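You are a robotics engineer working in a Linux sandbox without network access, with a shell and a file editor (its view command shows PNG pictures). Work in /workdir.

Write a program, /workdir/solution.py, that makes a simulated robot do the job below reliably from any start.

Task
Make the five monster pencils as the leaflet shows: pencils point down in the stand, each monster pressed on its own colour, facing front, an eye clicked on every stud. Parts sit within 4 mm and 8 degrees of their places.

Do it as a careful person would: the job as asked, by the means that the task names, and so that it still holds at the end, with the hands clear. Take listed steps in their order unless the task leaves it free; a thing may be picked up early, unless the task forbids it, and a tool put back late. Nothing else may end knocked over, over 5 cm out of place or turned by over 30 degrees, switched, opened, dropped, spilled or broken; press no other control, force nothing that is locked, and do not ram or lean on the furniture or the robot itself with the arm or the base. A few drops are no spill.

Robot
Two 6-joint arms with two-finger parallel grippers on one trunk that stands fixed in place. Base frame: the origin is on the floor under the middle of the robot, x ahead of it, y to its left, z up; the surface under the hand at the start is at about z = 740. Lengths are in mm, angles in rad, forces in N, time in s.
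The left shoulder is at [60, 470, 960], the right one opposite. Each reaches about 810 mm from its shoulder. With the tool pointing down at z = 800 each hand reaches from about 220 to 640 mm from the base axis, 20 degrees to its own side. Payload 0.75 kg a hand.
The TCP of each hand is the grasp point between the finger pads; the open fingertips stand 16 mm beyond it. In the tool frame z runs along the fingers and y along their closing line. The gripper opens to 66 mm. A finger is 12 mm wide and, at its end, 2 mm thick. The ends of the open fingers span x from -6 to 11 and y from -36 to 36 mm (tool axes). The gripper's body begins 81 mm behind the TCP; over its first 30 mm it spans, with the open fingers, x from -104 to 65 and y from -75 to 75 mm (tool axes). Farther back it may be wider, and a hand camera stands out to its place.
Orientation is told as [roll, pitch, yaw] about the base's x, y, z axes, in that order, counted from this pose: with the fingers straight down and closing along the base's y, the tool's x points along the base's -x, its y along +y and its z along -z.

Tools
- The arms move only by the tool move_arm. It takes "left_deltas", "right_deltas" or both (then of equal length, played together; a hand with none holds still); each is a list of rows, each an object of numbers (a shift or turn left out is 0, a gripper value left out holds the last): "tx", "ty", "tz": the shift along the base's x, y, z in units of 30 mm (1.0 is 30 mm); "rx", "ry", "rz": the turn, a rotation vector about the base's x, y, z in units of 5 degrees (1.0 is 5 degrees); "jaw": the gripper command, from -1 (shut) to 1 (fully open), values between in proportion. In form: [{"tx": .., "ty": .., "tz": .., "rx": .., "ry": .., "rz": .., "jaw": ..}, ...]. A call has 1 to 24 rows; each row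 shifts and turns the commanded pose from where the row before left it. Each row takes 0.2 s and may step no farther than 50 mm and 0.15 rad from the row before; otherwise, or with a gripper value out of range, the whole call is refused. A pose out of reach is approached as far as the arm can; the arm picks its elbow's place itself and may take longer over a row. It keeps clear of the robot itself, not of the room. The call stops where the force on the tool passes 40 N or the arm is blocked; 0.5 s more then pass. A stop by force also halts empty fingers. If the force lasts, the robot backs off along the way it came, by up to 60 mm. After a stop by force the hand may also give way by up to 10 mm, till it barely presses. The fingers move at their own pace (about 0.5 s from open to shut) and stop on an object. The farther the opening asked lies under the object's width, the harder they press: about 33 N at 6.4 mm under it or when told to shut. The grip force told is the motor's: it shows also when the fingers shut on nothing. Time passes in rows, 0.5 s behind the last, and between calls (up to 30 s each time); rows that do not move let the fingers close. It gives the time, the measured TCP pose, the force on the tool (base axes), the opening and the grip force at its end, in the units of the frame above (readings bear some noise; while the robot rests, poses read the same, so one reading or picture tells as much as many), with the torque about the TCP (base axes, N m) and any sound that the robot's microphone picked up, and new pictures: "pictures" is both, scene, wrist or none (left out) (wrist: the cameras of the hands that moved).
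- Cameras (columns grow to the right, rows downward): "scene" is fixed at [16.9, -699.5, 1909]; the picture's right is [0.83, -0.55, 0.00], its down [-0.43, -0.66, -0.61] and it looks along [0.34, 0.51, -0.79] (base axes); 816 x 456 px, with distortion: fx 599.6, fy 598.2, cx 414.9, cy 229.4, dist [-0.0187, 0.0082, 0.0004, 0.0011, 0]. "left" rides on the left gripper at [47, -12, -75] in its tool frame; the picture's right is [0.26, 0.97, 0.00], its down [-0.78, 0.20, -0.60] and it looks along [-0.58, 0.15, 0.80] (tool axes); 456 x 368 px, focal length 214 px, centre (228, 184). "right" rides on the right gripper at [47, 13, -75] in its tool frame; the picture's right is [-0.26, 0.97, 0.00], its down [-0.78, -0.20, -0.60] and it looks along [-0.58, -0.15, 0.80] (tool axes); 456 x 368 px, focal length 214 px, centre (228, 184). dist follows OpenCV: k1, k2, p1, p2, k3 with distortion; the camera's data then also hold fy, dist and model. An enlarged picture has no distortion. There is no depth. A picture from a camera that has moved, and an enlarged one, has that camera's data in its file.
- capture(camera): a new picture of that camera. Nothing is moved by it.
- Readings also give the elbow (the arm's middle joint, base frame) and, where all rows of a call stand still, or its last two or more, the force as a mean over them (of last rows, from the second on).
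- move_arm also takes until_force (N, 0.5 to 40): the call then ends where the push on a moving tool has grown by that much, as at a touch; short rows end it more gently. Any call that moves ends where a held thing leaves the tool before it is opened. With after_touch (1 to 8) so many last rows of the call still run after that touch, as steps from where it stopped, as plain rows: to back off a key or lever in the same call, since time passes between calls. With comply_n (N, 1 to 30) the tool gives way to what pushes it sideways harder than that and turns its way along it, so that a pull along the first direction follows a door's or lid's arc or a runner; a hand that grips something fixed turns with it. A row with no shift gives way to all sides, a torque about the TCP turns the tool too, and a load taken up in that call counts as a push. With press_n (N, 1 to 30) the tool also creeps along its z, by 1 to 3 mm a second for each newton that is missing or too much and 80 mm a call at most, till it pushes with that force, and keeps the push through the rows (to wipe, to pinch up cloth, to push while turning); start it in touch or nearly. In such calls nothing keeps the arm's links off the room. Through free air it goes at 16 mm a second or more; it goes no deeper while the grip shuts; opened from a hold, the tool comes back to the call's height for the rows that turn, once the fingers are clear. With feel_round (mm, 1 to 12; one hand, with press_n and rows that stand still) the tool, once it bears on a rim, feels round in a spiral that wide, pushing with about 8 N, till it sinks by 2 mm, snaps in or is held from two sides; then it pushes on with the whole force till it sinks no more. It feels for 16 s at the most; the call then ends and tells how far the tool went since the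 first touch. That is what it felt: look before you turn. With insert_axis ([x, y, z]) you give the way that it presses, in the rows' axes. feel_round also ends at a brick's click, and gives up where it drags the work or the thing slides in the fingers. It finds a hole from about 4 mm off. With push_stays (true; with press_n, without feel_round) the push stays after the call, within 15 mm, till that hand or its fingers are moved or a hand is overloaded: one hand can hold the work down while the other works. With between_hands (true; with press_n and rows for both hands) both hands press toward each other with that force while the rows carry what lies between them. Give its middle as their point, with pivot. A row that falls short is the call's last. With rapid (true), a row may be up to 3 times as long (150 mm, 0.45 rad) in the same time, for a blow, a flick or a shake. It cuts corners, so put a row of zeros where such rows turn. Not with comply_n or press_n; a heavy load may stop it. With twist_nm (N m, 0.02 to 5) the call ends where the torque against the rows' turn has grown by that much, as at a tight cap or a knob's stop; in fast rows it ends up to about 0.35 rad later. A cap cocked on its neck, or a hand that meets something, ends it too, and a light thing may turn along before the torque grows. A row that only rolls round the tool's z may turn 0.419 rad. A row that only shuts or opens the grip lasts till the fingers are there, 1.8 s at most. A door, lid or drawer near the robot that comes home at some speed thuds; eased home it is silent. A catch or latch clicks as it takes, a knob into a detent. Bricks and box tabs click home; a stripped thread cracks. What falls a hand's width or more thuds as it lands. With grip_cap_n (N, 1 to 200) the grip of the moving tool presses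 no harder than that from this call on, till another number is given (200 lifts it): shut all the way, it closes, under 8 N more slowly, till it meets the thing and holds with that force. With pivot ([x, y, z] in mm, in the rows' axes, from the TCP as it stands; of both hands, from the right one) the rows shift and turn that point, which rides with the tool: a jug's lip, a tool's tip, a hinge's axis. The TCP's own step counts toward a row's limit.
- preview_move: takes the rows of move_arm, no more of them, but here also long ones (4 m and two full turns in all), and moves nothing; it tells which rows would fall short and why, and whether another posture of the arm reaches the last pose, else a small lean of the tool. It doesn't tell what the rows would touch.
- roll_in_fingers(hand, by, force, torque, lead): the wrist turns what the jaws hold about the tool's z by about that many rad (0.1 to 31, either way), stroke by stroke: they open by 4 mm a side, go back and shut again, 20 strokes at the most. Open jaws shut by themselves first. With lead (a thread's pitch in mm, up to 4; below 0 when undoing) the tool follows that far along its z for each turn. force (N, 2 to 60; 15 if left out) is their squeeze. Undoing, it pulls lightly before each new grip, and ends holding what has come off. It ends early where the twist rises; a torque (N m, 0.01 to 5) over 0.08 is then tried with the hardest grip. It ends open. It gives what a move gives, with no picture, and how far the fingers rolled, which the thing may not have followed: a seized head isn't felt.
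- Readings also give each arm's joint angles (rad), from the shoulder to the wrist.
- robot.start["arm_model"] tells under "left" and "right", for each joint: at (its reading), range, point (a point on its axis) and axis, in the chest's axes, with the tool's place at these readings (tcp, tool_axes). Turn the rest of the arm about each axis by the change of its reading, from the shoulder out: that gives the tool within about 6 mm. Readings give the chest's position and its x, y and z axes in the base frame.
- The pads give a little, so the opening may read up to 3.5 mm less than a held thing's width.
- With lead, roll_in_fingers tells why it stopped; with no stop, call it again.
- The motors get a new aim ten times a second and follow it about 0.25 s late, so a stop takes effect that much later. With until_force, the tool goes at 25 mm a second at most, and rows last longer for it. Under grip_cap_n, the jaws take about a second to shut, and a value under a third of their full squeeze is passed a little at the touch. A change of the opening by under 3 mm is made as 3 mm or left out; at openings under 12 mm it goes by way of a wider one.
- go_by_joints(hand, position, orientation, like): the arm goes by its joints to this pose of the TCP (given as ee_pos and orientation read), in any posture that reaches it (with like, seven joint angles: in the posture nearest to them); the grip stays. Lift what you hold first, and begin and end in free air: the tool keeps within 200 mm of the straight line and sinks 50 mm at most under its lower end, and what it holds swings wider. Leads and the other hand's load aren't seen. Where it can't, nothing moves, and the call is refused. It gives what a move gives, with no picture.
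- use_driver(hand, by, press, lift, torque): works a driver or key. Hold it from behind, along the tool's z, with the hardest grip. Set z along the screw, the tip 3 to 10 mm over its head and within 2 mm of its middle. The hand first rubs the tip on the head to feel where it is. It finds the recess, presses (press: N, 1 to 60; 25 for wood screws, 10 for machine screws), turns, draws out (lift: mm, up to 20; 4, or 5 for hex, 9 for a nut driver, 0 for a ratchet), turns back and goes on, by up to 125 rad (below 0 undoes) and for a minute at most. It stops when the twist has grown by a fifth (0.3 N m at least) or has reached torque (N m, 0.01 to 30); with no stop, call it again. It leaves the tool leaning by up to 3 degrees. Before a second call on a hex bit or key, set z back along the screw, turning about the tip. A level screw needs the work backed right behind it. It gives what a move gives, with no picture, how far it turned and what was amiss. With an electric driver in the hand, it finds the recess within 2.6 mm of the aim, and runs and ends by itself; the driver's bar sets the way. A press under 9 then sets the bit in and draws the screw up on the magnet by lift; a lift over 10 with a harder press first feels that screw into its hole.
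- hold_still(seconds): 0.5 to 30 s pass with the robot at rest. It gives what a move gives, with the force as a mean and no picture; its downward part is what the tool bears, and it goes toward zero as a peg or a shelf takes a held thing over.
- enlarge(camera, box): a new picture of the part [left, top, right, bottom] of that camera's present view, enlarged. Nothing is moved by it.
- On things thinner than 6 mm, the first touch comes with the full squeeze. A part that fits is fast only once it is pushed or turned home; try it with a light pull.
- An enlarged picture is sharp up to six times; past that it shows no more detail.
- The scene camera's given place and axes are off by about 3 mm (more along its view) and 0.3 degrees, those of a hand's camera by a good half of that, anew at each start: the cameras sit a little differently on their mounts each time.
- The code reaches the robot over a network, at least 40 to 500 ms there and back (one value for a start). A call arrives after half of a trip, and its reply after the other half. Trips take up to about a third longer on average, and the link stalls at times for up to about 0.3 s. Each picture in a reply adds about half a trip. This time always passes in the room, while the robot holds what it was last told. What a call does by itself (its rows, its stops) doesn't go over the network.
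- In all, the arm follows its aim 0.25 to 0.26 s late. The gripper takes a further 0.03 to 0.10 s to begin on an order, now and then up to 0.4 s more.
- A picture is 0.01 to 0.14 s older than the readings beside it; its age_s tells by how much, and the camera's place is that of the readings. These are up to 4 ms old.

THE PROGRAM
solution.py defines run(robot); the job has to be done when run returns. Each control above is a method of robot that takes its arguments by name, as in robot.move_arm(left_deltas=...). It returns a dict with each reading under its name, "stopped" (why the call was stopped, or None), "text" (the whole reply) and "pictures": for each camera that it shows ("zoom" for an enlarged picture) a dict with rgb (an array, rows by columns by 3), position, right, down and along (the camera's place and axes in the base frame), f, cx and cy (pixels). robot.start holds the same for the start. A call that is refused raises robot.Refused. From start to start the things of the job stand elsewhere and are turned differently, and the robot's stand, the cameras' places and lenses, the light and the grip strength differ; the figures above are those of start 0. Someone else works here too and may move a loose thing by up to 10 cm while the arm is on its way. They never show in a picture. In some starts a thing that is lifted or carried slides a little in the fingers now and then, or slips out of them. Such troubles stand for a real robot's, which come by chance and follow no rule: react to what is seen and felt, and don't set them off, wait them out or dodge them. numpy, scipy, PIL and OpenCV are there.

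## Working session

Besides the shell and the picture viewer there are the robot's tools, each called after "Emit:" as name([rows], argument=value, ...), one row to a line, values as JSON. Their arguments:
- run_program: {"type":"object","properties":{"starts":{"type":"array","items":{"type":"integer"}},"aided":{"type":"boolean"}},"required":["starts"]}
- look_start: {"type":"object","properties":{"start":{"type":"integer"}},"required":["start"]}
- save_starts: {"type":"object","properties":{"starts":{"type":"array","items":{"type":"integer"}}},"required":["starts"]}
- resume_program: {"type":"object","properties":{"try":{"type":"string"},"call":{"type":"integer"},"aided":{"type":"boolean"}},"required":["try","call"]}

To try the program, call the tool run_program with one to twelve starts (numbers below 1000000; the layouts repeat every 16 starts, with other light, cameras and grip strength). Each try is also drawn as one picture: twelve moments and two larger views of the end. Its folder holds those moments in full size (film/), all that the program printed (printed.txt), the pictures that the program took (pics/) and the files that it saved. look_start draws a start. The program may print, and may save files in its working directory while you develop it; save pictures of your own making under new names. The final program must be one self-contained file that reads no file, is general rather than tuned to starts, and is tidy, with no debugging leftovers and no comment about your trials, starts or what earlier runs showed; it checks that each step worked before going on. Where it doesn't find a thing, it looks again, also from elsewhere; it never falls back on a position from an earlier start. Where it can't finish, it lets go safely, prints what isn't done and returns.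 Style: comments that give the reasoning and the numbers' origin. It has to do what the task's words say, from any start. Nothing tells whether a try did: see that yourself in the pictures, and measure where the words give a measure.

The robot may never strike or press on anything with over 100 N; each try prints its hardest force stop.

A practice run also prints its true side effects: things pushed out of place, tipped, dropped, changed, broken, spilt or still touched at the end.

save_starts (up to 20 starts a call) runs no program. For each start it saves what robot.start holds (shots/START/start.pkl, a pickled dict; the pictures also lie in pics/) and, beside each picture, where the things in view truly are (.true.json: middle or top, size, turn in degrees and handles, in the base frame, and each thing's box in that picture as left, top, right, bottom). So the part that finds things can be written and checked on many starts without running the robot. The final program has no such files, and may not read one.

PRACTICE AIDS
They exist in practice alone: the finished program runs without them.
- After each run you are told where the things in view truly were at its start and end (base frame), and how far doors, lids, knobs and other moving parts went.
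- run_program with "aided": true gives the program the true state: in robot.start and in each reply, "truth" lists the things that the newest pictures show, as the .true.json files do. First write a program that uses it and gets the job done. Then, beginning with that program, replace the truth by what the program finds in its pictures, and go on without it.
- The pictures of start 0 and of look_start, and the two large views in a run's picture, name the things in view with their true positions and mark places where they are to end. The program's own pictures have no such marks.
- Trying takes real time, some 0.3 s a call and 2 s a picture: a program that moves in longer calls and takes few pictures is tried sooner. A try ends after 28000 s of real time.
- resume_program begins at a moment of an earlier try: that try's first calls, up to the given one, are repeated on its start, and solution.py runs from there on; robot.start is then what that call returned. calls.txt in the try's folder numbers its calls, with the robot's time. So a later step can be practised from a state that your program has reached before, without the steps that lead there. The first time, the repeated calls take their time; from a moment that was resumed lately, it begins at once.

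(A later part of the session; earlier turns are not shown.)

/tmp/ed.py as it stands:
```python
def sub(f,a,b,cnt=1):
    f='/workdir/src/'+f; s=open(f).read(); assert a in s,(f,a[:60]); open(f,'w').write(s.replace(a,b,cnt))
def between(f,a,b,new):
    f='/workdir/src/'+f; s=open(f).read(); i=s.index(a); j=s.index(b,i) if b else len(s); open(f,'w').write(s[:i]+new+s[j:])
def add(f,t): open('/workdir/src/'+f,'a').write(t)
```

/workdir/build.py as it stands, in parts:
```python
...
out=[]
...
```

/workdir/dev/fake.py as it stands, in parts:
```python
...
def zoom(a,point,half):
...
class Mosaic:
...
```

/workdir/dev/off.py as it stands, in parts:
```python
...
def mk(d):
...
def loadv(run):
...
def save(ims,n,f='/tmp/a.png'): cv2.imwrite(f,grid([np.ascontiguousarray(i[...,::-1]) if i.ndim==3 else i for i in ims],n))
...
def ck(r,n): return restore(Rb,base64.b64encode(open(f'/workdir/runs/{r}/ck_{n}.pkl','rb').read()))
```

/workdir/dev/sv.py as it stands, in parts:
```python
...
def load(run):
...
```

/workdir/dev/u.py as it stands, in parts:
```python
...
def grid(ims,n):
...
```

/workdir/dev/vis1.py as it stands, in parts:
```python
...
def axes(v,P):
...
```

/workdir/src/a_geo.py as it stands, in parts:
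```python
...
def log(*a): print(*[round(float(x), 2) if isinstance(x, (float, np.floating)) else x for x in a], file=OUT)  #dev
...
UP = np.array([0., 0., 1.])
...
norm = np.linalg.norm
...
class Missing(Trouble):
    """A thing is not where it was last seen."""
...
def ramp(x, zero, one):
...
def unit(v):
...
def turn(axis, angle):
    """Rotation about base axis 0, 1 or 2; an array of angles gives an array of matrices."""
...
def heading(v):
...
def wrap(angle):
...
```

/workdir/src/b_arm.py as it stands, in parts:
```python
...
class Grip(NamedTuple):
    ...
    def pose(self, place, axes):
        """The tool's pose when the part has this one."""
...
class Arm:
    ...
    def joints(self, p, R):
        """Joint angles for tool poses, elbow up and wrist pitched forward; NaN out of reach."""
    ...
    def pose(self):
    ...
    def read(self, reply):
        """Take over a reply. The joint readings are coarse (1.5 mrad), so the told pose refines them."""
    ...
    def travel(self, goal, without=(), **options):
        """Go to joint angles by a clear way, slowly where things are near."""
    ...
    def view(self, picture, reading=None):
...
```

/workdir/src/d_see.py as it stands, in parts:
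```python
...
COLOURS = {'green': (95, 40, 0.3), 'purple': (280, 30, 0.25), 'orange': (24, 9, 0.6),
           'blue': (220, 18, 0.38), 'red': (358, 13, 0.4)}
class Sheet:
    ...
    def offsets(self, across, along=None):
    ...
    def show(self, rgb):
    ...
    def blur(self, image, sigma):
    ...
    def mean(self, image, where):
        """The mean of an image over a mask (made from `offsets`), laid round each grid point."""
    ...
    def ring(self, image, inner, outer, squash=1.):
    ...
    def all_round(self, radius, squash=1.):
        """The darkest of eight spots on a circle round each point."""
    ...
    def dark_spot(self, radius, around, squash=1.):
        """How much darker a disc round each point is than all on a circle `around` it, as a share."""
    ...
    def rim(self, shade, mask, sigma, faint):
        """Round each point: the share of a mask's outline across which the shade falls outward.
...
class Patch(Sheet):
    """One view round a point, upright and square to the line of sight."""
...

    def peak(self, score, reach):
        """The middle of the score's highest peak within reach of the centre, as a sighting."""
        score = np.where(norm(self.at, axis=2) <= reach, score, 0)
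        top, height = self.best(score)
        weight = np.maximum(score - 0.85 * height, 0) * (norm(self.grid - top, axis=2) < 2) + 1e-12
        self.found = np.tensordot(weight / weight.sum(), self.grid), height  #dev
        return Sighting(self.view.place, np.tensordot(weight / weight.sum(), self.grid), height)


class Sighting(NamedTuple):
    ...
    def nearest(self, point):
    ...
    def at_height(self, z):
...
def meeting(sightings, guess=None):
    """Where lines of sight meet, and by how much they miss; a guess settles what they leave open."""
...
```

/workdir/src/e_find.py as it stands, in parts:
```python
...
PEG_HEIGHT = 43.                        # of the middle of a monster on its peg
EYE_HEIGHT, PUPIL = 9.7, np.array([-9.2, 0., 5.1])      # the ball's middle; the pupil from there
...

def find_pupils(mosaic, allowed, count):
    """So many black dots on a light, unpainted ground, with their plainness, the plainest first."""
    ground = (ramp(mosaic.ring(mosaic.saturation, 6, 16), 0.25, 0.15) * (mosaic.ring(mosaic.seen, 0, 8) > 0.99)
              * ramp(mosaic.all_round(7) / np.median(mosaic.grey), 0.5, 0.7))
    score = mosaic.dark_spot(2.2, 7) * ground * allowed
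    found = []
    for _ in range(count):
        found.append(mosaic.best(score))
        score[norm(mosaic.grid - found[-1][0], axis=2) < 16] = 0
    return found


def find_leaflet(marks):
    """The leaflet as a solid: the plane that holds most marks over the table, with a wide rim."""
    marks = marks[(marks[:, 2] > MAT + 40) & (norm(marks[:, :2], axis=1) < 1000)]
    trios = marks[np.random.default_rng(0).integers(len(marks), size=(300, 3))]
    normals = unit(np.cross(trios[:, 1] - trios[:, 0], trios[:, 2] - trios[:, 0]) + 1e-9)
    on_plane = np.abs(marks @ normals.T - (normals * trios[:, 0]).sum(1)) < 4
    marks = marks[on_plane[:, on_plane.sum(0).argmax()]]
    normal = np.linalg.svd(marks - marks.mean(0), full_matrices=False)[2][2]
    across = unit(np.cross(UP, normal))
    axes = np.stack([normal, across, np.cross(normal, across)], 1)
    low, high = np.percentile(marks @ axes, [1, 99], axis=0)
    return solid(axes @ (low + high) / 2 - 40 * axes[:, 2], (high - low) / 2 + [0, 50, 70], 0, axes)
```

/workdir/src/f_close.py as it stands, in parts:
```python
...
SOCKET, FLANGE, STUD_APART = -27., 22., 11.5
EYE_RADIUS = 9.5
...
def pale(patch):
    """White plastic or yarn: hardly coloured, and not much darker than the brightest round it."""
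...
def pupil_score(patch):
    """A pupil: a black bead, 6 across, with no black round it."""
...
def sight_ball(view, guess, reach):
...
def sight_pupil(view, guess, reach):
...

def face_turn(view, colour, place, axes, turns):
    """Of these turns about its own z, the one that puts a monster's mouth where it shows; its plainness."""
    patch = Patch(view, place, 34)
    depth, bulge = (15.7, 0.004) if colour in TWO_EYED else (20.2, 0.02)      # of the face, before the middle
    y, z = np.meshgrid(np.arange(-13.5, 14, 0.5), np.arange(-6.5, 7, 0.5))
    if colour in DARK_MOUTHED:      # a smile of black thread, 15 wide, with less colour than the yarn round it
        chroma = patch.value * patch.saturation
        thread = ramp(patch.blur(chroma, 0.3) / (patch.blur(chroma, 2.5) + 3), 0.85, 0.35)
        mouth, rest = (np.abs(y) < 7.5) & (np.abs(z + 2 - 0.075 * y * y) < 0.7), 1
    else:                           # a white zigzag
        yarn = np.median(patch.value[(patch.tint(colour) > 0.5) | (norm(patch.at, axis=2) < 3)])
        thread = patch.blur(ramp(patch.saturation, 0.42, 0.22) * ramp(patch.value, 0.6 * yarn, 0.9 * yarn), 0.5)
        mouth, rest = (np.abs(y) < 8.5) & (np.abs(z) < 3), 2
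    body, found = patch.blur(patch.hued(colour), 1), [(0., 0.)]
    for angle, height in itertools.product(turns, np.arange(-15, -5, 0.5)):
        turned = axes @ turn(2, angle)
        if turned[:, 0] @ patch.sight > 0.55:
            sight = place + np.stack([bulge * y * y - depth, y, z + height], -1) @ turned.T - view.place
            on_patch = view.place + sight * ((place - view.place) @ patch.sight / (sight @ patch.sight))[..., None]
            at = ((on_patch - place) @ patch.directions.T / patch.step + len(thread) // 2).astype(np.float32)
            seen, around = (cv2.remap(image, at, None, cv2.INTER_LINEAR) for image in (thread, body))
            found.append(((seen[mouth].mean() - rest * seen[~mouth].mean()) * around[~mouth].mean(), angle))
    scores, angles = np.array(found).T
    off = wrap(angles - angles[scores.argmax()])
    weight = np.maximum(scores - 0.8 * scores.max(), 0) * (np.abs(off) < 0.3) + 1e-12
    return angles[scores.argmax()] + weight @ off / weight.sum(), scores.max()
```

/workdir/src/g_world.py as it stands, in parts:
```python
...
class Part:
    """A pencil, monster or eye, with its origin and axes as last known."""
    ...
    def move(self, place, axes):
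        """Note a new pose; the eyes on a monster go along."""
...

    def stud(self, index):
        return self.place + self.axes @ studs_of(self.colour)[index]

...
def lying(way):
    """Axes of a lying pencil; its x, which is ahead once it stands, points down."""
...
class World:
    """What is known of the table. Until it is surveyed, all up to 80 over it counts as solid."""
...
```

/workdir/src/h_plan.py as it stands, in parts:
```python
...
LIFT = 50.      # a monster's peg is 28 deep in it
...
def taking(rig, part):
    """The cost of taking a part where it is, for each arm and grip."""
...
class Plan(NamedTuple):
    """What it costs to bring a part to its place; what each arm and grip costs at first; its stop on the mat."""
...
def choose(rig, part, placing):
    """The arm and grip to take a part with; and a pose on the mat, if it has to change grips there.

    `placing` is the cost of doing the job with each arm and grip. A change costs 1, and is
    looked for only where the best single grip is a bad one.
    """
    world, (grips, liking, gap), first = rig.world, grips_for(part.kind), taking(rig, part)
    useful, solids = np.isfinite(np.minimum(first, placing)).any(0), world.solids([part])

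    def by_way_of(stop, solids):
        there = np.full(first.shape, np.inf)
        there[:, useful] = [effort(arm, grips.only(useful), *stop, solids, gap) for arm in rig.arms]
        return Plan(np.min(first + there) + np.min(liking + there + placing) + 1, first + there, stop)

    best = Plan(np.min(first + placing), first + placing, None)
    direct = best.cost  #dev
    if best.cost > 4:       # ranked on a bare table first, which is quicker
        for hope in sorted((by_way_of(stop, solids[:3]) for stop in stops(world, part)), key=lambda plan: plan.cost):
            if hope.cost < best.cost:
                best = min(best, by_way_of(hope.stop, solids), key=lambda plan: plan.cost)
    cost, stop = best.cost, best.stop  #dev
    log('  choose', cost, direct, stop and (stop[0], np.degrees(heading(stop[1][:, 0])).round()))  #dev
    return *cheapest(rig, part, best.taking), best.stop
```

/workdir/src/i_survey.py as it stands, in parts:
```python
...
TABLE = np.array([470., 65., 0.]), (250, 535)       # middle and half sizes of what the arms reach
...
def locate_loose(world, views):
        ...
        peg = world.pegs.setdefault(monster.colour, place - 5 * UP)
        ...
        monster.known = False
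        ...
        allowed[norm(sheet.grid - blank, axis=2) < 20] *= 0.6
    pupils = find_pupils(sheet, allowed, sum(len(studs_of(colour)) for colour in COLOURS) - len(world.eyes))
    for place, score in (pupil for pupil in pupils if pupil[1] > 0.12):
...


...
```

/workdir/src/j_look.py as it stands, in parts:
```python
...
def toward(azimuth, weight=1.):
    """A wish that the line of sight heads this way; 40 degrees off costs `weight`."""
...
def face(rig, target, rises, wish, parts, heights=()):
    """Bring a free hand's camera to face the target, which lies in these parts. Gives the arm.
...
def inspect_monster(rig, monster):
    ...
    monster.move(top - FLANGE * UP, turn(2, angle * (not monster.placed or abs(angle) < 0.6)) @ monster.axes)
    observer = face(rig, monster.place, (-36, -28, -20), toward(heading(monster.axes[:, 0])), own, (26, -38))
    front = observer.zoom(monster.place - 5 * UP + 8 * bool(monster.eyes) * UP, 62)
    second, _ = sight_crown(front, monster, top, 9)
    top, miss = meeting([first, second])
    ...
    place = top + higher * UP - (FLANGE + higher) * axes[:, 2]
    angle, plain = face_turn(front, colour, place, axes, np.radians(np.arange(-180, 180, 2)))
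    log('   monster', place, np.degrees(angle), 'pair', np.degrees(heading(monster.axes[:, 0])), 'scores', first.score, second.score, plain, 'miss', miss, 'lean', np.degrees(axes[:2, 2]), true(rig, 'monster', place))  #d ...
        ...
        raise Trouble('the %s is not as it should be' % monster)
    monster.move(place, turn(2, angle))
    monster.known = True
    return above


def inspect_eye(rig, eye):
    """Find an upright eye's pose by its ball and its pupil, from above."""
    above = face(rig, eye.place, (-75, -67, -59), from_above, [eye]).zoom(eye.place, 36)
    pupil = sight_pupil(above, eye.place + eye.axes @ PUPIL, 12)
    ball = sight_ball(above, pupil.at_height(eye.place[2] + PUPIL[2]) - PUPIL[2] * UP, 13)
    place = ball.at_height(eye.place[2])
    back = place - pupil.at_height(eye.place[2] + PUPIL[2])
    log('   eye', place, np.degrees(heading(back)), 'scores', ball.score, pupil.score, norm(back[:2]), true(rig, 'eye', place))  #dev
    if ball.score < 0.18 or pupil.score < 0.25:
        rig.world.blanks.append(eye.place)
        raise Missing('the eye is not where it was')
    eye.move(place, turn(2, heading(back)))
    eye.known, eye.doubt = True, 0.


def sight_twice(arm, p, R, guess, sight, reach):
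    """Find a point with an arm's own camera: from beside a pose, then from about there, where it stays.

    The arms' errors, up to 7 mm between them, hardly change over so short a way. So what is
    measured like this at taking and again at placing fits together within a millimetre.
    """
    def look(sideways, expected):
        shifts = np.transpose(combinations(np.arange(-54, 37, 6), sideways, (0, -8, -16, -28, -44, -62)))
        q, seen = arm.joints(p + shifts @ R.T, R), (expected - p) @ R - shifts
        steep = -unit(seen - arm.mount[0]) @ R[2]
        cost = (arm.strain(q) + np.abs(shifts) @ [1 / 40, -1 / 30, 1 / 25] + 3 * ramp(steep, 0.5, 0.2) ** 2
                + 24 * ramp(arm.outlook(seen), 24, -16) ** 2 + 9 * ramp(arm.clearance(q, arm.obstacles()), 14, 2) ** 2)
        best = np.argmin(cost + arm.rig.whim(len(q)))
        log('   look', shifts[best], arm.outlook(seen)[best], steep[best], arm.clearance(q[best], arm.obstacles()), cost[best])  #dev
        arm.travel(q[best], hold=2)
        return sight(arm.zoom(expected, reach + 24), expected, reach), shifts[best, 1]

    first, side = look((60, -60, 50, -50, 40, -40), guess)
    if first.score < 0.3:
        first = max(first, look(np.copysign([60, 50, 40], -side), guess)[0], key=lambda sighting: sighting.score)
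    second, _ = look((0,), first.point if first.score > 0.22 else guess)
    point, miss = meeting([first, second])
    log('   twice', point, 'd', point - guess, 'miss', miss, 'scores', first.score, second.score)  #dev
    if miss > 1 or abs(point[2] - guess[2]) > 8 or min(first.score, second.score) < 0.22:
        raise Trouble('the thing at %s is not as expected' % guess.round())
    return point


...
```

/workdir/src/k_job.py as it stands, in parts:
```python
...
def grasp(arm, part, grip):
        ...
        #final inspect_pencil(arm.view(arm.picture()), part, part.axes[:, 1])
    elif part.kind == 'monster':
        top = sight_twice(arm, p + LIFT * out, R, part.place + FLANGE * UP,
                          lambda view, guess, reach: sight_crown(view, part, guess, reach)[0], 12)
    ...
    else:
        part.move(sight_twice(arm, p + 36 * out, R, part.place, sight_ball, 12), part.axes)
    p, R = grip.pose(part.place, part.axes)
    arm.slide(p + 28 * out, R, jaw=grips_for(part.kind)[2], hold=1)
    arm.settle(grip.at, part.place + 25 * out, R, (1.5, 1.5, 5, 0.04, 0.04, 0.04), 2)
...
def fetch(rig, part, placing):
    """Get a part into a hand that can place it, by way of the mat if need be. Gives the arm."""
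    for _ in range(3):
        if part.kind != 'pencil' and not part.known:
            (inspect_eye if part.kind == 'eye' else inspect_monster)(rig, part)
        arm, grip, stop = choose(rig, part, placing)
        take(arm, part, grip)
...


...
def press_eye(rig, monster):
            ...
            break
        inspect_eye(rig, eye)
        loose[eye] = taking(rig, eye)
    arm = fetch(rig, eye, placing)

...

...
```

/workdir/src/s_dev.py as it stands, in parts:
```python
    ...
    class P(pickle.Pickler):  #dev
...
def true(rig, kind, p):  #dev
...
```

View /tmp/a.png

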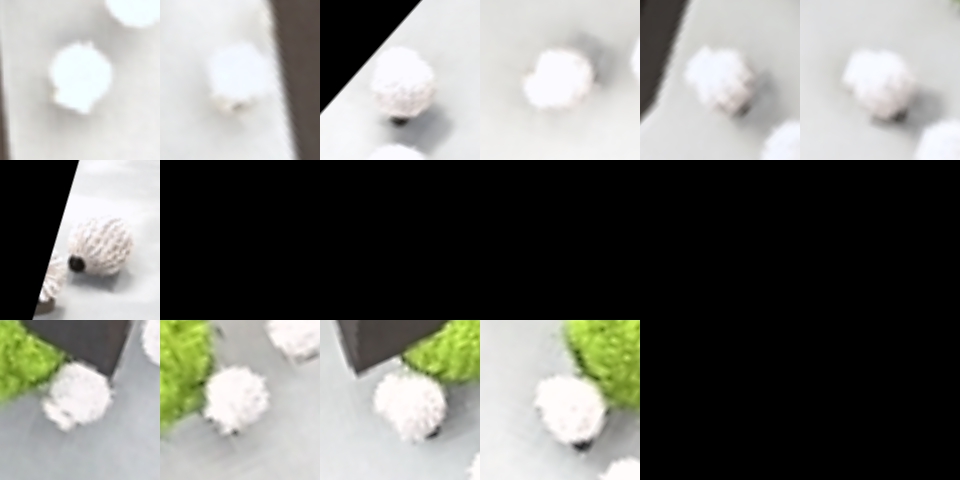

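```bash
cd /workdir; grep -h "   eye \[" runs/040*/o.txt runs/041*/o.txt runs/039*/o.txt | sed 's/.*scores //' | awk '{print $1,$2,$3}' | python3 -c "
import sys,numpy as np
a=np.loadtxt(sys.stdin); print(len(a),np.percentile(a,[0,2,50,98,100],axis=0))"
cat > /tmp/e3.py <<'E'
exec(open('/workdir/dev/ed.py').read())
sub('d_see.py', '''    def peak(self, score, reach):''', '''    def shown_at(self, image, points):
        """An image of this patch, read where the points (a 2D array of them) show."""
        sight = points - self.view.place
        on_patch = self.view.place + sight * (norm(self.centre - self.view.place) / (sight @ self.sight))[..., None]
        at = (on_patch - self.centre) @ self.directions.T / self.step + len(image) // 2
        return cv2.remap(image, at.astype(np.float32), None, cv2.INTER_LINEAR)

    def peak(self, score, reach):''')
between('f_close.py', "            sight = place + np.stack([bulge", "            found.append(((seen[mouth]", '''            skin = place + np.stack([bulge * y * y - depth, y, z + height], -1) @ turned.T
            seen, around = (patch.shown_at(image, skin) for image in (thread, body))
''')
sub('f_close.py', "def face_turn(", '''def sight_body(view, colour, guess):
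    """A monster's middle by its outline, however it lies; the patch, and in it the plastic within that outline."""
    patch = Patch(view, guess, 64, 0.5)
    tint = patch.tint(colour)
    rough = patch.peak(patch.ring(tint, 0, 22) - patch.ring(tint, 34, 46), 36)
    yarn = (patch.blur(tint, 1) > 0.6) & (norm(patch.grid - rough.point, axis=2) < 35)
    outline = np.zeros(yarn.shape, np.uint8)
    if yarn.any():
        cv2.fillConvexPoly(outline, cv2.convexHull(cv2.findNonZero(yarn.astype(np.uint8))), 1)
        rough = rough._replace(point=patch.grid[outline > 0].mean(0))
    plastic = cv2.morphologyEx(pale(patch) * (1 - tint) * outline, cv2.MORPH_OPEN, np.ones((6, 6)))     # without the mouth
    return rough, patch, plastic


def face_turn(''')
E
python3 /tmp/e3.py; python3 build.py; cat > /tmp/d3.py <<'E'
exec(open('/workdir/dev/off.py').read())
ims=[]
for s in 176,181:
    V=[v for v in loadv(f'041_start{s}') if v.tag.startswith(('above','side')) and 'monster' in v.tag]
    for k in range(0,len(V),3):
        colour=V[k].tag.split()[2]; S=[]
        for v in V[k:k+3]:
            d=v.axes@np.r_[(np.array(v.rgb.shape[1::-1])/2-v.middle)/v.f,1]; c=v.place+d*(767-v.place[2])/d[2]
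            S.append(sight_body(v,colour,c))
            b,p,pl=S[-1]; im=p.rgb.copy(); im[...,2]=np.maximum(im[...,2]*(1-pl),0); im[...,1]*=(1-pl); ims.append(cv2.resize(im[::-1].astype(np.uint8),(200,200)))
        c,miss=meeting([x[0] for x in S])
        ways=np.r_[turn(2,np.radians(np.arange(0,360,6)))[:,:,0],[UP]]
        sc=sum(p.shown_at(p.blur(pl,8),(b.nearest(c)+24*ways)[None])[0] for b,p,pl in S)
        print(s,colour,c,round(miss,1),[round(float(x[0].score),2) for x in S],'az',sc[:-1].argmax()*6,sc[:-1].max().round(3),'up',sc[-1].round(3),[(t['centre'],t['yaw'],t['tilt']) for t in v.truth if norm(np.array(t['centre'])-c)<25 and 'monster' in t['name']])
save(ims,6)
E
python3 /tmp/d3.py
```

```text
73 [[ 0.14    0.      3.52  ]
 [ 0.3956  0.22    9.1176]
 [ 0.98    0.67    9.4   ]
 [ 1.2256  0.8     9.9348]
 [ 1.28    0.83   10.08  ]]
176 green [355.  102.5 768.1] 1.3 [0.87, 0.93, 0.99] az 288 0.452 up 0.966 [([360.0, 103.0, 776.0], -120.0, 1)]
176 orange [405.9  72.7 760.5] 1.5 [0.79, 0.61, 0.82] az 246 0.171 up 0.0 [([407.0, 71.0, 764.0], 132.0, 91)]
176 purple [427.9 -49.8 761.2] 1.2 [0.96, 0.95, 0.97] az 120 0.313 up 0.0 [([430.0, -48.0, 764.0], 51.0, 93)]
181 green [355.2  74.8 764.8] 0.6 [0.86, 0.9, 0.93] az 288 0.449 up 0.984 [([360.0, 75.0, 776.0], -89.0, 1)]
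181 orange [427.6  98.9 768.9] 1.5 [0.9, 1.0, 0.91] az 198 0.192 up 0.0 [([429.0, 96.0, 772.0], 98.0, 86)]
181 purple [428.1  -5.3 756.8] 1.3 [0.96, 0.94, 0.95] az 216 0.355 up 0.0 [([432.0, -8.0, 764.0], 150.0, 93)]
```

View /tmp/a.png

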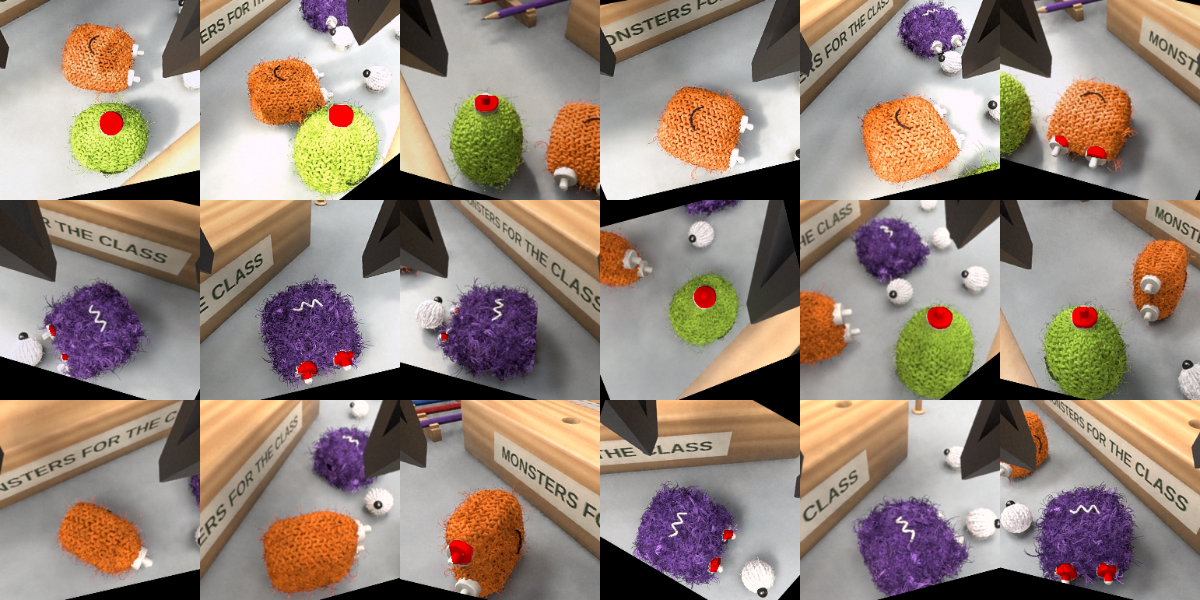

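```bash
cd /workdir; sed -i "s/'az',sc\[:-1\].argmax()\*6/'az',[np.degrees(heading(sc[:-1]**e@ways[:-1])).round()%360 for e in (1,2)],np.degrees(heading(sum((p.grid-b.point).reshape(-1,3).T@pl.ravel()*0+(Sighting(b.camera,np.tensordot(pl,p.grid)\/(pl.sum()+1e-9),0).at_height(c[2])-c)*pl.sum()**2 for b,p,pl in S if pl.any()))).round()%360/" /tmp/d3.py; python3 /tmp/d3.py
```

```text
176 green [355.  102.5 768.1] 1.3 [0.87, 0.93, 0.99] az [np.float64(325.0), np.float64(307.0)] 322.0 0.452 up 0.966 [([360.0, 103.0, 776.0], -120.0, 1)]
176 orange [405.9  72.7 760.5] 1.5 [0.79, 0.61, 0.82] az [np.float64(222.0), np.float64(228.0)] 229.0 0.171 up 0.0 [([407.0, 71.0, 764.0], 132.0, 91)]
176 purple [427.9 -49.8 761.2] 1.2 [0.96, 0.95, 0.97] az [np.float64(142.0), np.float64(141.0)] 143.0 0.313 up 0.0 [([430.0, -48.0, 764.0], 51.0, 93)]
181 green [355.2  74.8 764.8] 0.6 [0.86, 0.9, 0.93] az [np.float64(340.0), np.float64(330.0)] 346.0 0.449 up 0.984 [([360.0, 75.0, 776.0], -89.0, 1)]
181 orange [427.6  98.9 768.9] 1.5 [0.9, 1.0, 0.91] az [np.float64(181.0), np.float64(186.0)] 188.0 0.192 up 0.0 [([429.0, 96.0, 772.0], 98.0, 86)]
181 purple [428.1  -5.3 756.8] 1.3 [0.96, 0.94, 0.95] az [np.float64(238.0), np.float64(238.0)] 239.0 0.355 up 0.0 [([432.0, -8.0, 764.0], 150.0, 93)]
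```

```bash
cd /workdir; cat > /tmp/e4.py <<'E'
exec(open('/workdir/dev/ed.py').read())
sub('j_look.py', '''    observer = face(rig, monster.place, (-36, -28, -20), toward(heading(monster.axes[:, 0])), own, (26, -38))
    front = observer.zoom(monster.place - 5 * UP + 8 * bool(monster.eyes) * UP, 62)
''', '''    wish = toward(heading(monster.axes[:, 0]) + (0 if monster.placed else (0, 2.1, -2.1)[monster.sides % 3]))
    observer = face(rig, monster.place, (-36, -28, -20), wish, own, (26, -38))
    front = observer.zoom(monster.place - 5 * UP + 8 * bool(monster.eyes) * UP, 62)
''') if 0 else None
between('j_look.py', "def inspect_eye(", "def sight_twice(", '''def inspect_eye(rig, eye):
    """Find an upright eye's pose by its ball and its pupil, from above."""
    above = face(rig, eye.place, (-75, -67, -59), from_above, [eye]).zoom(eye.place, 36)
    pupil = sight_pupil(above, eye.place + eye.axes @ PUPIL, 12)
    ball = sight_ball(above, pupil.at_height(eye.place[2] + PUPIL[2]) - PUPIL[2] * UP, 13)
    place = ball.at_height(eye.place[2])
    back = place - pupil.at_height(eye.place[2] + PUPIL[2])
    log('   eye', place, np.degrees(heading(back)), 'scores', ball.score, pupil.score, norm(back[:2]), true(rig, 'eye', place))  #dev
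    if ball.score < 0.18 or pupil.score < 0.25 or abs(norm(back[:2]) + PUPIL[0]) > 1.8:
        raise Missing('the eye is not where it was')
    eye.move(place, turn(2, heading(back)))


def looks_round(rig, part, half):
    """Close-ups of a part on the mat from three sides."""
    return (face(rig, part.place, (-52, -44), toward(azimuth, 2), [part]).zoom(part.place, half) for azimuth in (0, 2.1, -2.1))


def find_fallen_eye(rig, eye):
    """Whether an eye has tipped over; notes how. It then lies face down, by 65 degrees, on its collar's rim."""
    turned = turn(2, np.radians(np.arange(0, 360, 6))) @ turn(1, np.radians(-65))
    scores = np.zeros(len(turned))
    for view in looks_round(rig, eye, 44):
        ball = sight_ball(view, eye.place, 22)
        if ball.score > 0.18:
            eye.move(ball.at_height(eye.place[2]), eye.axes)
            patch = Patch(view, eye.place, 20)
            scores += patch.shown_at(patch.blur(np.maximum(pupil_score(patch), 0), 1), eye.place + turned[None] @ PUPIL)[0]
        log('   fallen?', ball.score, eye.place, scores.max(), scores.argmax() * 6, true(rig, 'eye', eye.place))  #dev
    if scores.max() < 0.2:
        rig.world.blanks.append(eye.place)
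        return False
    eye.move(eye.place, turned[scores.argmax()])
    return True


def find_fallen_monster(rig, monster):
    """Whether a monster lies on the mat; notes how, by the side that its studs show on."""
    seen = [sight_body(view, monster.colour, monster.place - 8 * UP) for view in looks_round(rig, monster, 64)]
    middle, miss = meeting([body for body, _, _ in seen])
    ways = np.r_[[UP], turn(2, np.radians(np.arange(0, 360, 6)))[:, :, 0]]
    scores = sum(patch.shown_at(patch.blur(plastic, 8), body.nearest(middle) + 24 * ways[None])[0] for body, patch, plastic in seen)
    log('   fallen?', middle, miss, scores[0], scores.max(), np.degrees(heading(scores ** 2 @ ways)), true(rig, 'monster', middle))  #dev
    if miss > 6 or scores.max() < max(1.5 * scores[0], 0.02):
        return False
    height = np.clip(middle[2] + 2 - rig.world.level, 15, 23)       # on its back, on its side
    monster.move(np.r_[middle[:2], rig.world.level + height], lying(unit(scores[1:] ** 2 @ ways[1:])))
    return True


def inspect_loose(rig, part):
    """Find a loose monster's or eye's pose. After a fall it may lie, or face any way."""
    if part.kind == 'eye':
        inspect, find_fallen = inspect_eye, find_fallen_eye
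    else:
        inspect, find_fallen = inspect_monster, find_fallen_monster
    try:
        inspect(rig, part)
    except Unseen:
        raise
    except Trouble:
        if part.place[2] > rig.world.level + PEG_HEIGHT - 8:
            raise
        if not find_fallen(rig, part):
            part.move(part.place, turn(2, 2.1) @ part.axes)     # the next look is from another side
            raise
    part.known, part.doubt = True, 0.


''')
sub('j_look.py', """    monster.move(place, turn(2, angle))
    monster.known = True
""", """    monster.move(place, turn(2, angle))
""")
sub('k_job.py', """    for _ in range(3):
        if part.kind != 'pencil' and not part.known:
            (inspect_eye if part.kind == 'eye' else inspect_monster)(rig, part)
""", """    for _ in range(4):
        if part.kind != 'pencil' and not part.known:
            inspect_loose(rig, part)
""")
sub('k_job.py', "        inspect_eye(rig, eye)\n", "        inspect_loose(rig, eye)\n")
sub('k_job.py', """    elif part.kind == 'monster':
        top = sight_twice(""", """    elif part.kind == 'eye':
        part.move(sight_twice(arm, p + 36 * out, R, part.place, sight_ball, 12), part.axes)
    elif part.fallen():     # the wide open fingers find it
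        arm.travel(arm.joints(p + LIFT * out, R), hold=1)
    else:
        top = sight_twice(""")
sub('k_job.py', """    else:
        part.move(sight_twice(arm, p + 36 * out, R, part.place, sight_ball, 12), part.axes)
    p, R""", "    p, R")
sub('g_world.py', """    def stud(self, index):""", """    def fallen(self):
        return self.kind != 'pencil' and self.axes[2, 2] < 0.7

    def stud(self, index):""")
sub('h_plan.py', """    best = Plan(np.min(first + placing), first + placing, None)
""", """    at_once = first + placing + (np.inf if part.fallen() else 0)      # a fallen part is stood up first
    best = Plan(at_once.min(), at_once, None)
""")
E
python3 /tmp/e4.py; python3 build.py; cat > /tmp/d1.py <<'E'
exec(open('/workdir/dev/off.py').read())
import glob
ims=[]
for f,dy in [('032_start80/over_end',0),('032_start85/over_end',50),('032_start91/over_end',100),('041_start176/over_end',0),('041_start181/over_end',50)]+[(g[14:-4],0) for g in sorted(glob.glob('/workdir/runs/0[34][09]*/over*.pkl'))][:9]:
    V=[mk(d) for d in pickle.load(open(f'/workdir/runs/{f}.pkl','rb'))]
    m=Mosaic(V,TABLE[0]+(747+14.8)*UP,TABLE[1],1)
    ground = (ramp(m.ring(m.saturation, 6, 16), 0.25, 0.15) * (m.ring(m.seen, 0, 8) > 0.99)* ramp(m.all_round(7) / np.median(m.grey), 0.5, 0.7))
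    pup=m.dark_spot(2.2,7)*ground
    disc=(norm(m.offsets(14),axis=2)<9.5).astype(np.uint8)
    ball=m.rim(np.log(m.grey+20),disc,1,0.01)*ramp(m.ring(m.saturation,0,8),0.15,0.08)*(m.ring(m.seen,0,12)>0.99)*ramp(m.ring(m.grey,0,8)/np.median(m.grey),0.8,1)
    ok=(m.grid[...,0]>240)&(m.grid[...,0]<520)
    pup*=ok; ball*=ok; out=[]; P=[]
    for k in range(9):
        p,s=m.best(pup); P.append(round(float(s),2)); near=norm(m.grid-p,axis=2)<16; pup[near]=0
        if s>0.25: P[-1]=(P[-1],round(float(ball[near].max()),2)); ball[near]=0
    for k in range(3):
        p,s=m.best(ball); out.append((p[:2].tolist(),round(float(s),2))); ball[norm(m.grid-p,axis=2)<16]=0
    print(f,P[0],P[5:],out)
E
python3 /tmp/d1.py
```

```text
032_start80/over_end (0.46, 0.47) [(0.37, 0.66), (0.29, 0.64), 0.15, 0.13] [([389.0, -5.0], 0.68), ([300.0, 195.0], 0.44), ([302.0, 164.0], 0.39)]
032_start85/over_end (0.52, 0.51) [(0.48, 0.42), (0.44, 0.65), 0.12, 0.11] [([390.0, 47.0], 0.73), ([387.0, 18.0], 0.51), ([449.0, 48.0], 0.38)]
032_start91/over_end (0.42, 0.63) [(0.37, 0.67), (0.36, 0.59), 0.21, 0.08] [([401.0, 53.0], 0.63), ([506.0, -217.0], 0.41), ([429.0, 47.0], 0.38)]
041_start176/over_end (0.48, 0.37) [(0.39, 0.6), (0.37, 0.59), (0.37, 0.62), 0.13] [([448.0, 401.0], 0.45), ([460.0, -24.0], 0.42), ([440.0, 41.0], 0.42)]
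041_start181/over_end (0.49, 0.63) [(0.36, 0.72), (0.34, 0.63), (0.28, 0.64), 0.16] [([434.0, 45.0], 0.46), ([397.0, 27.0], 0.45), ([392.0, 63.0], 0.41)]
030_start48/over (0.49, 0.62) [(0.44, 0.67), (0.42, 0.63), (0.39, 0.63), 0.08] [([497.0, -304.0], 0.41), ([409.0, 58.0], 0.39), ([400.0, 214.0], 0.39)]
030_start48/over212 (0.47, 0.68) [(0.44, 0.57), (0.44, 0.62), (0.37, 0.6), (0.27, 0.35)] [([465.0, 157.0], 0.64), ([471.0, 205.0], 0.5), ([385.0, 174.0], 0.43)]
030_start48/over244 (0.5, 0.6) [(0.47, 0.6), (0.44, 0.66), (0.41, 0.61), 0.25] [([343.0, 9.0], 0.39), ([414.0, 148.0], 0.38), ([447.0, 208.0], 0.36)]
030_start52/over (0.46, 0.71) [(0.31, 0.62), (0.28, 0.71), 0.25, 0.24] [([341.0, -58.0], 0.72), ([414.0, 439.0], 0.54), ([410.0, 405.0], 0.46)]
030_start52/over232 (0.42, 0.62) [(0.33, 0.68), (0.33, 0.72), (0.32, 0.57), (0.27, 0.59)] [([412.0, 439.0], 0.5), ([351.0, 438.0], 0.47), ([428.0, 439.0], 0.39)]
030_start52/over264 (0.45, 0.68) [(0.39, 0.63), (0.38, 0.73), (0.37, 0.69), (0.34, 0.47)] [([491.0, -177.0], 0.46), ([410.0, 439.0], 0.42), ([347.0, 439.0], 0.42)]
030_start55/over (0.55, 0.64) [(0.47, 0.64), (0.45, 0.72), (0.44, 0.74), 0.14] [([341.0, 22.0], 0.46), ([374.0, 38.0], 0.43), ([377.0, 84.0], 0.41)]
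030_start55/over141 (0.51, 0.64) [(0.46, 0.63), (0.46, 0.71), (0.41, 0.7), 0.21] [([408.0, 298.0], 0.63), ([395.0, 259.0], 0.62), ([439.0, 260.0], 0.6)]
030_start55/over232 (0.54, 0.64) [(0.43, 0.73), (0.41, 0.74), (0.41, 0.74), 0.14] [([503.0, -317.0], 0.39), ([299.0, 4.0], 0.36), ([348.0, 255.0], 0.36)]
```

```bash
cd /workdir; cat > /tmp/e5.py <<'E'
exec(open('/workdir/dev/ed.py').read())
between('j_look.py', "def looks_round(", "def sight_twice(", '''def search_eye(rig, eye, views):
    """Find an eye by views from all round. If it has tipped, it lies face down, by 65 degrees, on its collar's rim."""
    turned = turn(2, np.radians(np.arange(0, 360, 6))) @ turn(1, np.radians([[0], [-65]]))
    scores = np.zeros(turned.shape[:2])
    for view in views:
        ball = sight_ball(view, eye.place, 22)
        if ball.score > 0.18:
            eye.move(ball.at_height(eye.place[2]), eye.axes)
            patch, pupils = Patch(view, eye.place, 20), turned @ PUPIL
            scores += patch.shown_at(patch.blur(np.maximum(pupil_score(patch), 0), 1), eye.place + pupils) * (pupils @ patch.sight < 4)
        log('   fallen?', ball.score, eye.place, scores.max(1) * 100, scores.argmax(1) * 6, true(rig, 'eye', eye.place))  #dev
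    if scores.max() < 0.2:
        rig.world.blanks.append(eye.place)
        raise Missing('the eye is not where it was')
    eye.move(eye.place, turned.reshape(-1, 3, 3)[scores.argmax()])


def search_monster(rig, monster, views):
    """Find a monster on the mat by views from all round: its studs show whether it stands or which way it lies."""
    seen = [sight_body(view, monster.colour, monster.place - 8 * UP) for view in views]
    middle, miss = meeting([body for body, _, _ in seen])
    ways = np.r_[[UP], turn(2, np.radians(np.arange(0, 360, 6)))[:, :, 0]]
    scores = sum(patch.shown_at(patch.blur(studs, 8), body.nearest(middle) + 24 * ways[None])[0] for body, patch, studs in seen)
    log('   fallen?', middle, miss, scores[0], scores.max(), np.degrees(heading(scores ** 2 @ ways)), true(rig, 'monster', middle))  #dev
    if miss > 6 or scores.max() < 0.02:
        raise Missing('the %s is not where it was' % monster)
    if scores.max() > 1.5 * scores[0]:
        height = np.clip(middle[2] + 2 - rig.world.level, 15, 23)       # on its back, on its side
        monster.move(np.r_[middle[:2], rig.world.level + height], lying(unit(scores[1:] ** 2 @ ways[1:])))
    else:
        place = np.r_[middle[:2], rig.world.level - SOCKET]
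        faces = [face_turn(view, monster.colour, body.nearest(place), np.eye(3)) for view, (body, _, _) in zip(views, seen)]
        monster.move(place, turn(2, max(faces, key=lambda f: f[1])[0]))


def inspect_loose(rig, part):
    """Find a loose monster's or eye's pose. After a fall it may lie or face any way, so look round it if need be."""
    inspect, search = (inspect_eye, search_eye) if part.kind == 'eye' else (inspect_monster, search_monster)
    try:
        inspect(rig, part)
    except Trouble as trouble:
        log('   first look:', trouble)  #dev
        if isinstance(trouble, Unseen) or part.place[2] > rig.world.level + PEG_HEIGHT - 8:     # still on its peg
            raise
        search(rig, part, [face(rig, part.place, (-52, -44), toward(azimuth, 2), [part]).zoom(part.place, 64 - 20 * (part.kind == 'eye'))
                           for azimuth in (2.1, 0, -2.1)])
        if not part.fallen():
            inspect(rig, part)
    part.known, part.doubt = True, 0.


''')
sub('j_look.py', "face_turn(front, colour, place, axes, np.radians(np.arange(-180, 180, 2)))", "face_turn(front, colour, place, axes)")
sub('f_close.py', '''def face_turn(view, colour, place, axes, turns):
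    """Of these turns about its own z, the one that puts a monster's mouth where it shows; its plainness."""''', '''def face_turn(view, colour, place, axes):
    """The turn about its own z that puts a monster's mouth where it shows, and the mouth's plainness."""''')
sub('f_close.py', "itertools.product(turns, np.arange(-15, -5, 0.5))", "itertools.product(np.radians(np.arange(-180, 180, 2)), np.arange(-15, -5, 0.5))")
between('e_find.py', "def find_pupils(", "def find_leaflet(", '''def find_eyes(mosaic, allowed, count):
    """So many pupils, the plainest first, with their plainness: black dots on a light, unpainted ground.

    A white ball counts as a faint pupil, for an eye that has tipped hides its own.
    """
    ground = (ramp(mosaic.ring(mosaic.saturation, 6, 16), 0.25, 0.15) * (mosaic.ring(mosaic.seen, 0, 8) > 0.99)
              * ramp(mosaic.all_round(7) / np.median(mosaic.grey), 0.5, 0.7))
    round_edge = mosaic.rim(np.log(mosaic.grey + 20), norm(mosaic.offsets(14), axis=2) < EYE_RADIUS, 1, 0.01)
    white = ramp(mosaic.ring(mosaic.saturation, 0, 8), 0.15, 0.08) * ramp(mosaic.ring(mosaic.grey, 0, 8) / np.median(mosaic.grey), 0.8, 1)
    ball = ramp(round_edge * white, 0.4, 0.8) * (mosaic.ring(mosaic.seen, 0, 12) > 0.99)
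    score, found = np.maximum(mosaic.dark_spot(2.2, 7) * ground, 0.26 * ball) * allowed, []
    for _ in range(count):
        found.append(mosaic.best(score))
        score[norm(mosaic.grid - found[-1][0], axis=2) < 16] = 0
    return found


''')
sub('i_survey.py', "find_pupils(", "find_eyes(", 5)
E
python3 /tmp/e5.py; python3 build.py; grep -n "find_pupils\|face_turn\|inspect_eye\|inspect_monster" dev/fake.py src/[a-s]*.py | cut -c1-150; cat > /tmp/d4.py <<'E'
exec(open('/workdir/dev/off.py').read())
class R: truth=None
rig=R(); rig.world=World(); rig.world.level=746
for s in 176,181:
    V=[v for v in loadv(f'041_start{s}') if v.tag.startswith(('above','side'))]
    for k in range(0,len(V),3):
        colour,kind=V[k].tag.split()[2:]; v=V[k]; rig.truth=v.truth; z=756 if kind=='eye' else 773
        d=v.axes@np.r_[(np.array(v.rgb.shape[1::-1])/2-v.middle)/v.f,1]; c=v.place+d*(z-v.place[2])/d[2]
        p=Part(kind,colour,c); (search_eye if kind=='eye' else search_monster)(rig,p,V[k+(kind=='eye'):k+3]); print(p,p.fallen(),np.degrees(heading(p.axes[:,2*p.fallen()])).round())
# reach for righting
for r,n in (('040_start160',None),):
    import glob
    f=sorted(glob.glob(f'/workdir/runs/{r}/ck_*.pkl'),key=lambda f:int(f.split('_')[-1][:-4]))[10]; rig=ck(r,f.split('_')[-1][:-4])
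    OUT=open('/dev/null','w')
    for kind in 'eye','monster':
      for xy in (400,40),(380,-60),(440,150):
        res=[]
        for a in range(0,360,45):
            p=rig.world.eyes[0] if kind=='eye' else rig.world.monsters['red']; keep=p.place,p.axes
            if kind=='eye': p.move(np.r_[xy,rig.world.level+9.7],turn(2,np.radians(a))@turn(1,np.radians(-65)))
            else: p.move(np.r_[xy,rig.world.level+16],lying(turn(2,np.radians(a))[:,0]))
            t=taking(rig,p); res.append(round(float(t.min()),1)); p.move(*keep)
        print(kind,xy,res)
E
python3 /tmp/d4.py | cut -c1-170
```

```text
dev/fake.py:44:def face_turn(v,c,p,a,t):
dev/fake.py:49:def inspect_eye(rig,e): face(rig,e.place,(-75,-67,-59),from_above,[e]).zoom(e.place,36); e.known=True; e.move(e.place,turn(2,heading(e.
src/f_close.py:153:def face_turn(view, colour, place, axes):
src/j_look.py:60:def inspect_monster(rig, monster):
src/j_look.py:89:    angle, plain = face_turn(front, colour, place, axes)
src/j_look.py:97:def inspect_eye(rig, eye):
src/j_look.py:141:        faces = [face_turn(view, monster.colour, body.nearest(place), np.eye(3)) for view, (body, _, _) in zip(views, seen)]
src/j_look.py:147:    inspect, search = (inspect_eye, search_eye) if part.kind == 'eye' else (inspect_monster, search_monster)
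src/k_job.py:295:        above = inspect_monster(rig, monster)
src/k_job.py:339:        inspect_monster(rig, monster)
   fallen? 0.88 [355.7 -56.1 756. ] [36.6  0.3] [0 6] ([358.0, -57.0, 758.0], -1.0, 0)
   fallen? 0.64 [357.4 -53.6 756. ] [71.3 16.8] [  0 108] ([358.0, -57.0, 758.0], -1.0, 0)
white eye False 0.0
   fallen? 1.09 [354.7  22.  756. ] [39.   0.1] [210 210] ([361.0, 24.0, 758.0], 210.0, 0)
   fallen? 0.83 [357.3  26.3 756. ] [64.2 16. ] [210  72] ([361.0, 24.0, 758.0], 210.0, 0)
white eye False -150.0
   fallen? 0.44 [ 356.9 -135.7  756. ] [26.7  0. ] [210 210] ([361.0, -135.0, 758.0], 213.0, 0)
   fallen? 0.83 [ 358.5 -132.3  756. ] [51.2 17. ] [210 108] ([361.0, -135.0, 758.0], 213.0, 0)
white eye False -150.0
   fallen? 0.93 [399.6 -17.3 756. ] [38.6  0.1] [216 210] ([405.0, -15.0, 758.0], 212.0, 0)
   fallen? 0.78 [401.5 -12.3 756. ] [63.  20.9] [210 114] ([405.0, -15.0, 758.0], 212.0, 0)
white eye False -150.0
   fallen? [355.  102.7 769.2] 1.24 0.92 0.92 -51.29 ([360.0, 103.0, 776.0], -30.0, 1)
green monster False 58.0
   fallen? [405.5  72.7 761.2] 1.63 0.0 0.15 -130.71 ([407.0, 71.0, 764.0], 222.0, 91)
orange monster True -131.0
   fallen? [427.6 -49.8 762.2] 1.33 0.0 0.28 140.33 ([430.0, -48.0, 764.0], 141.0, 93)
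purple monster True 140.0
   fallen? 0.82 [355.2  -6.5 756. ] [32.9  0.2] [216 210] ([361.0, -6.0, 758.0], 211.0, 0)
   fallen? 1.04 [354.2  -6.5 756. ] [58.4 10.8] [210 126] ([361.0, -6.0, 758.0], 211.0, 0)
white eye False -150.0
   fallen? 0.79 [398.7 -46.4 756. ] [32.   0.5] [354   6] ([402.0, -47.0, 758.0], -1.0, 0)
   fallen? 0.88 [398.1 -46.8 756. ] [66.2 13.5] [  0 126] ([402.0, -47.0, 758.0], -1.0, 0)
white eye False 0.0
   fallen? 0.76 [399.1 -46.7 756. ] [31.8  0.5] [354   6] ([402.0, -47.0, 758.0], -1.0, 0)
   fallen? 0.88 [398.5 -47.  756. ] [66.2  9.7] [  0 120] ([402.0, -47.0, 758.0], -1.0, 0)
white eye False 0.0
   fallen? 0.85 [399.1  33.2 756. ] [36.5  1.5] [270 234] ([404.0, 34.0, 758.0], 269.0, 0)
   fallen? 0.9 [397.7  33.1 756. ] [58.7 13.8] [270 126] ([404.0, 34.0, 758.0], 269.0, 0)
white eye False -90.0
   fallen? [355.4  75.  766.1] 0.64 0.9 0.9 -31.69 ([360.0, 75.0, 776.0], 1.0, 1)
green monster False 73.0
   fallen? [427.2  98.7 769.1] 1.9 0.0 0.17 -165.84 ([429.0, 96.0, 772.0], 188.0, 86)
orange monster True -166.0
   fallen? [427.8  -5.2 758.1] 1.3 0.0 0.32 -122.01 ([432.0, -8.0, 764.0], 240.0, 93)
purple monster True -122.0
eye (400, 40) [0.4, 0.4, 0.4, 1.3, inf, 0.4, 0.3, 1.1]
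eye (380, -60) [0.4, 0.9, 0.3, 0.4, 0.6, 1.5, 0.4, 0.4]
eye (440, 150) [0.4, 0.4, 0.4, inf, inf, 1.0, 0.4, 1.2]
monster (400, 40) [inf, inf, 0.7, 2.7, 0.6, 1.7, 0.7, inf]
monster (380, -60) [inf, inf, 0.8, 1.2, 3.0, 3.2, 1.6, inf]
monster (440, 150) [inf, inf, inf, inf, 0.8, 0.5, inf, inf]
```

```bash
cd /workdir; cat > /tmp/e6.py <<'E'
exec(open('/workdir/dev/ed.py').read())
between('j_look.py', "    else:\n        place = np.r_[middle[:2], rig.world.level - SOCKET]", "def inspect_loose(", '''    else:       # it stands, so its face may be on another side
        monster.move(np.r_[middle[:2], rig.world.level - SOCKET], turn(2, heading(monster.axes[:, 0]) + 2.1))


''')
sub('j_look.py', "(-52, -44), toward(azimuth, 2)", "(-48, -38), toward(azimuth, 2)")
E
python3 /tmp/e6.py; sed -i 's/def face_turn(v,c,p,a,t):/def face_turn(v,c,p,a):/' dev/fake.py; python3 build.py; cat > /tmp/d5.py <<'E'
exec(open('/workdir/dev/off.py').read())
# plainness of the mouth template on sides and backs
import collections
res=collections.defaultdict(list)
for r in ('040_start160','040_start165','040_start167','040_start171'):
    for v in loadv(r):
        d=v.axes@np.r_[(np.array(v.rgb.shape[1::-1])/2-v.middle)/v.f,1]; d=unit(d)
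        if not v.truth or not -0.7<d[2]<0.1 or v.f<400: continue
        for t in v.truth:
            if t['name'].endswith('monster'):
                c=np.array(t['centre'],float)
                if norm(np.cross(c-v.place,d))<20 and norm(c-v.place)<300:
                    off=abs(np.degrees(wrap(heading(d)-np.radians(t['yaw']+90))))
                    if off>85:
                        sc={k:sight_body(v,k,c)[0] for k in COLOURS}; k=max(sc,key=lambda k:sc[k].score*(norm(sc[k].point-c)<14))
                        if len(res[k])<14: res[k].append((int(off),round(float(face_turn(v,k,sc[k].point+3*UP,np.eye(3))[1]),2)))
for k in res: print(k,res[k])
E
timeout 500 python3 /tmp/d5.py; grep -h "   monster \[" runs/040*/o.txt | sed 's/.*scores //' | awk '{print $3}' | sort -n | head -8 | tr '\n' ' '
```

```text
green [(87, 0.19), (135, 0.17), (97, 0.2), (86, 0.18), (115, 0.21), (90, 0.09)]
purple [(109, 0.01)]
0.31 0.33 0.34 0.34 0.34 0.34 0.34 0.34 
```

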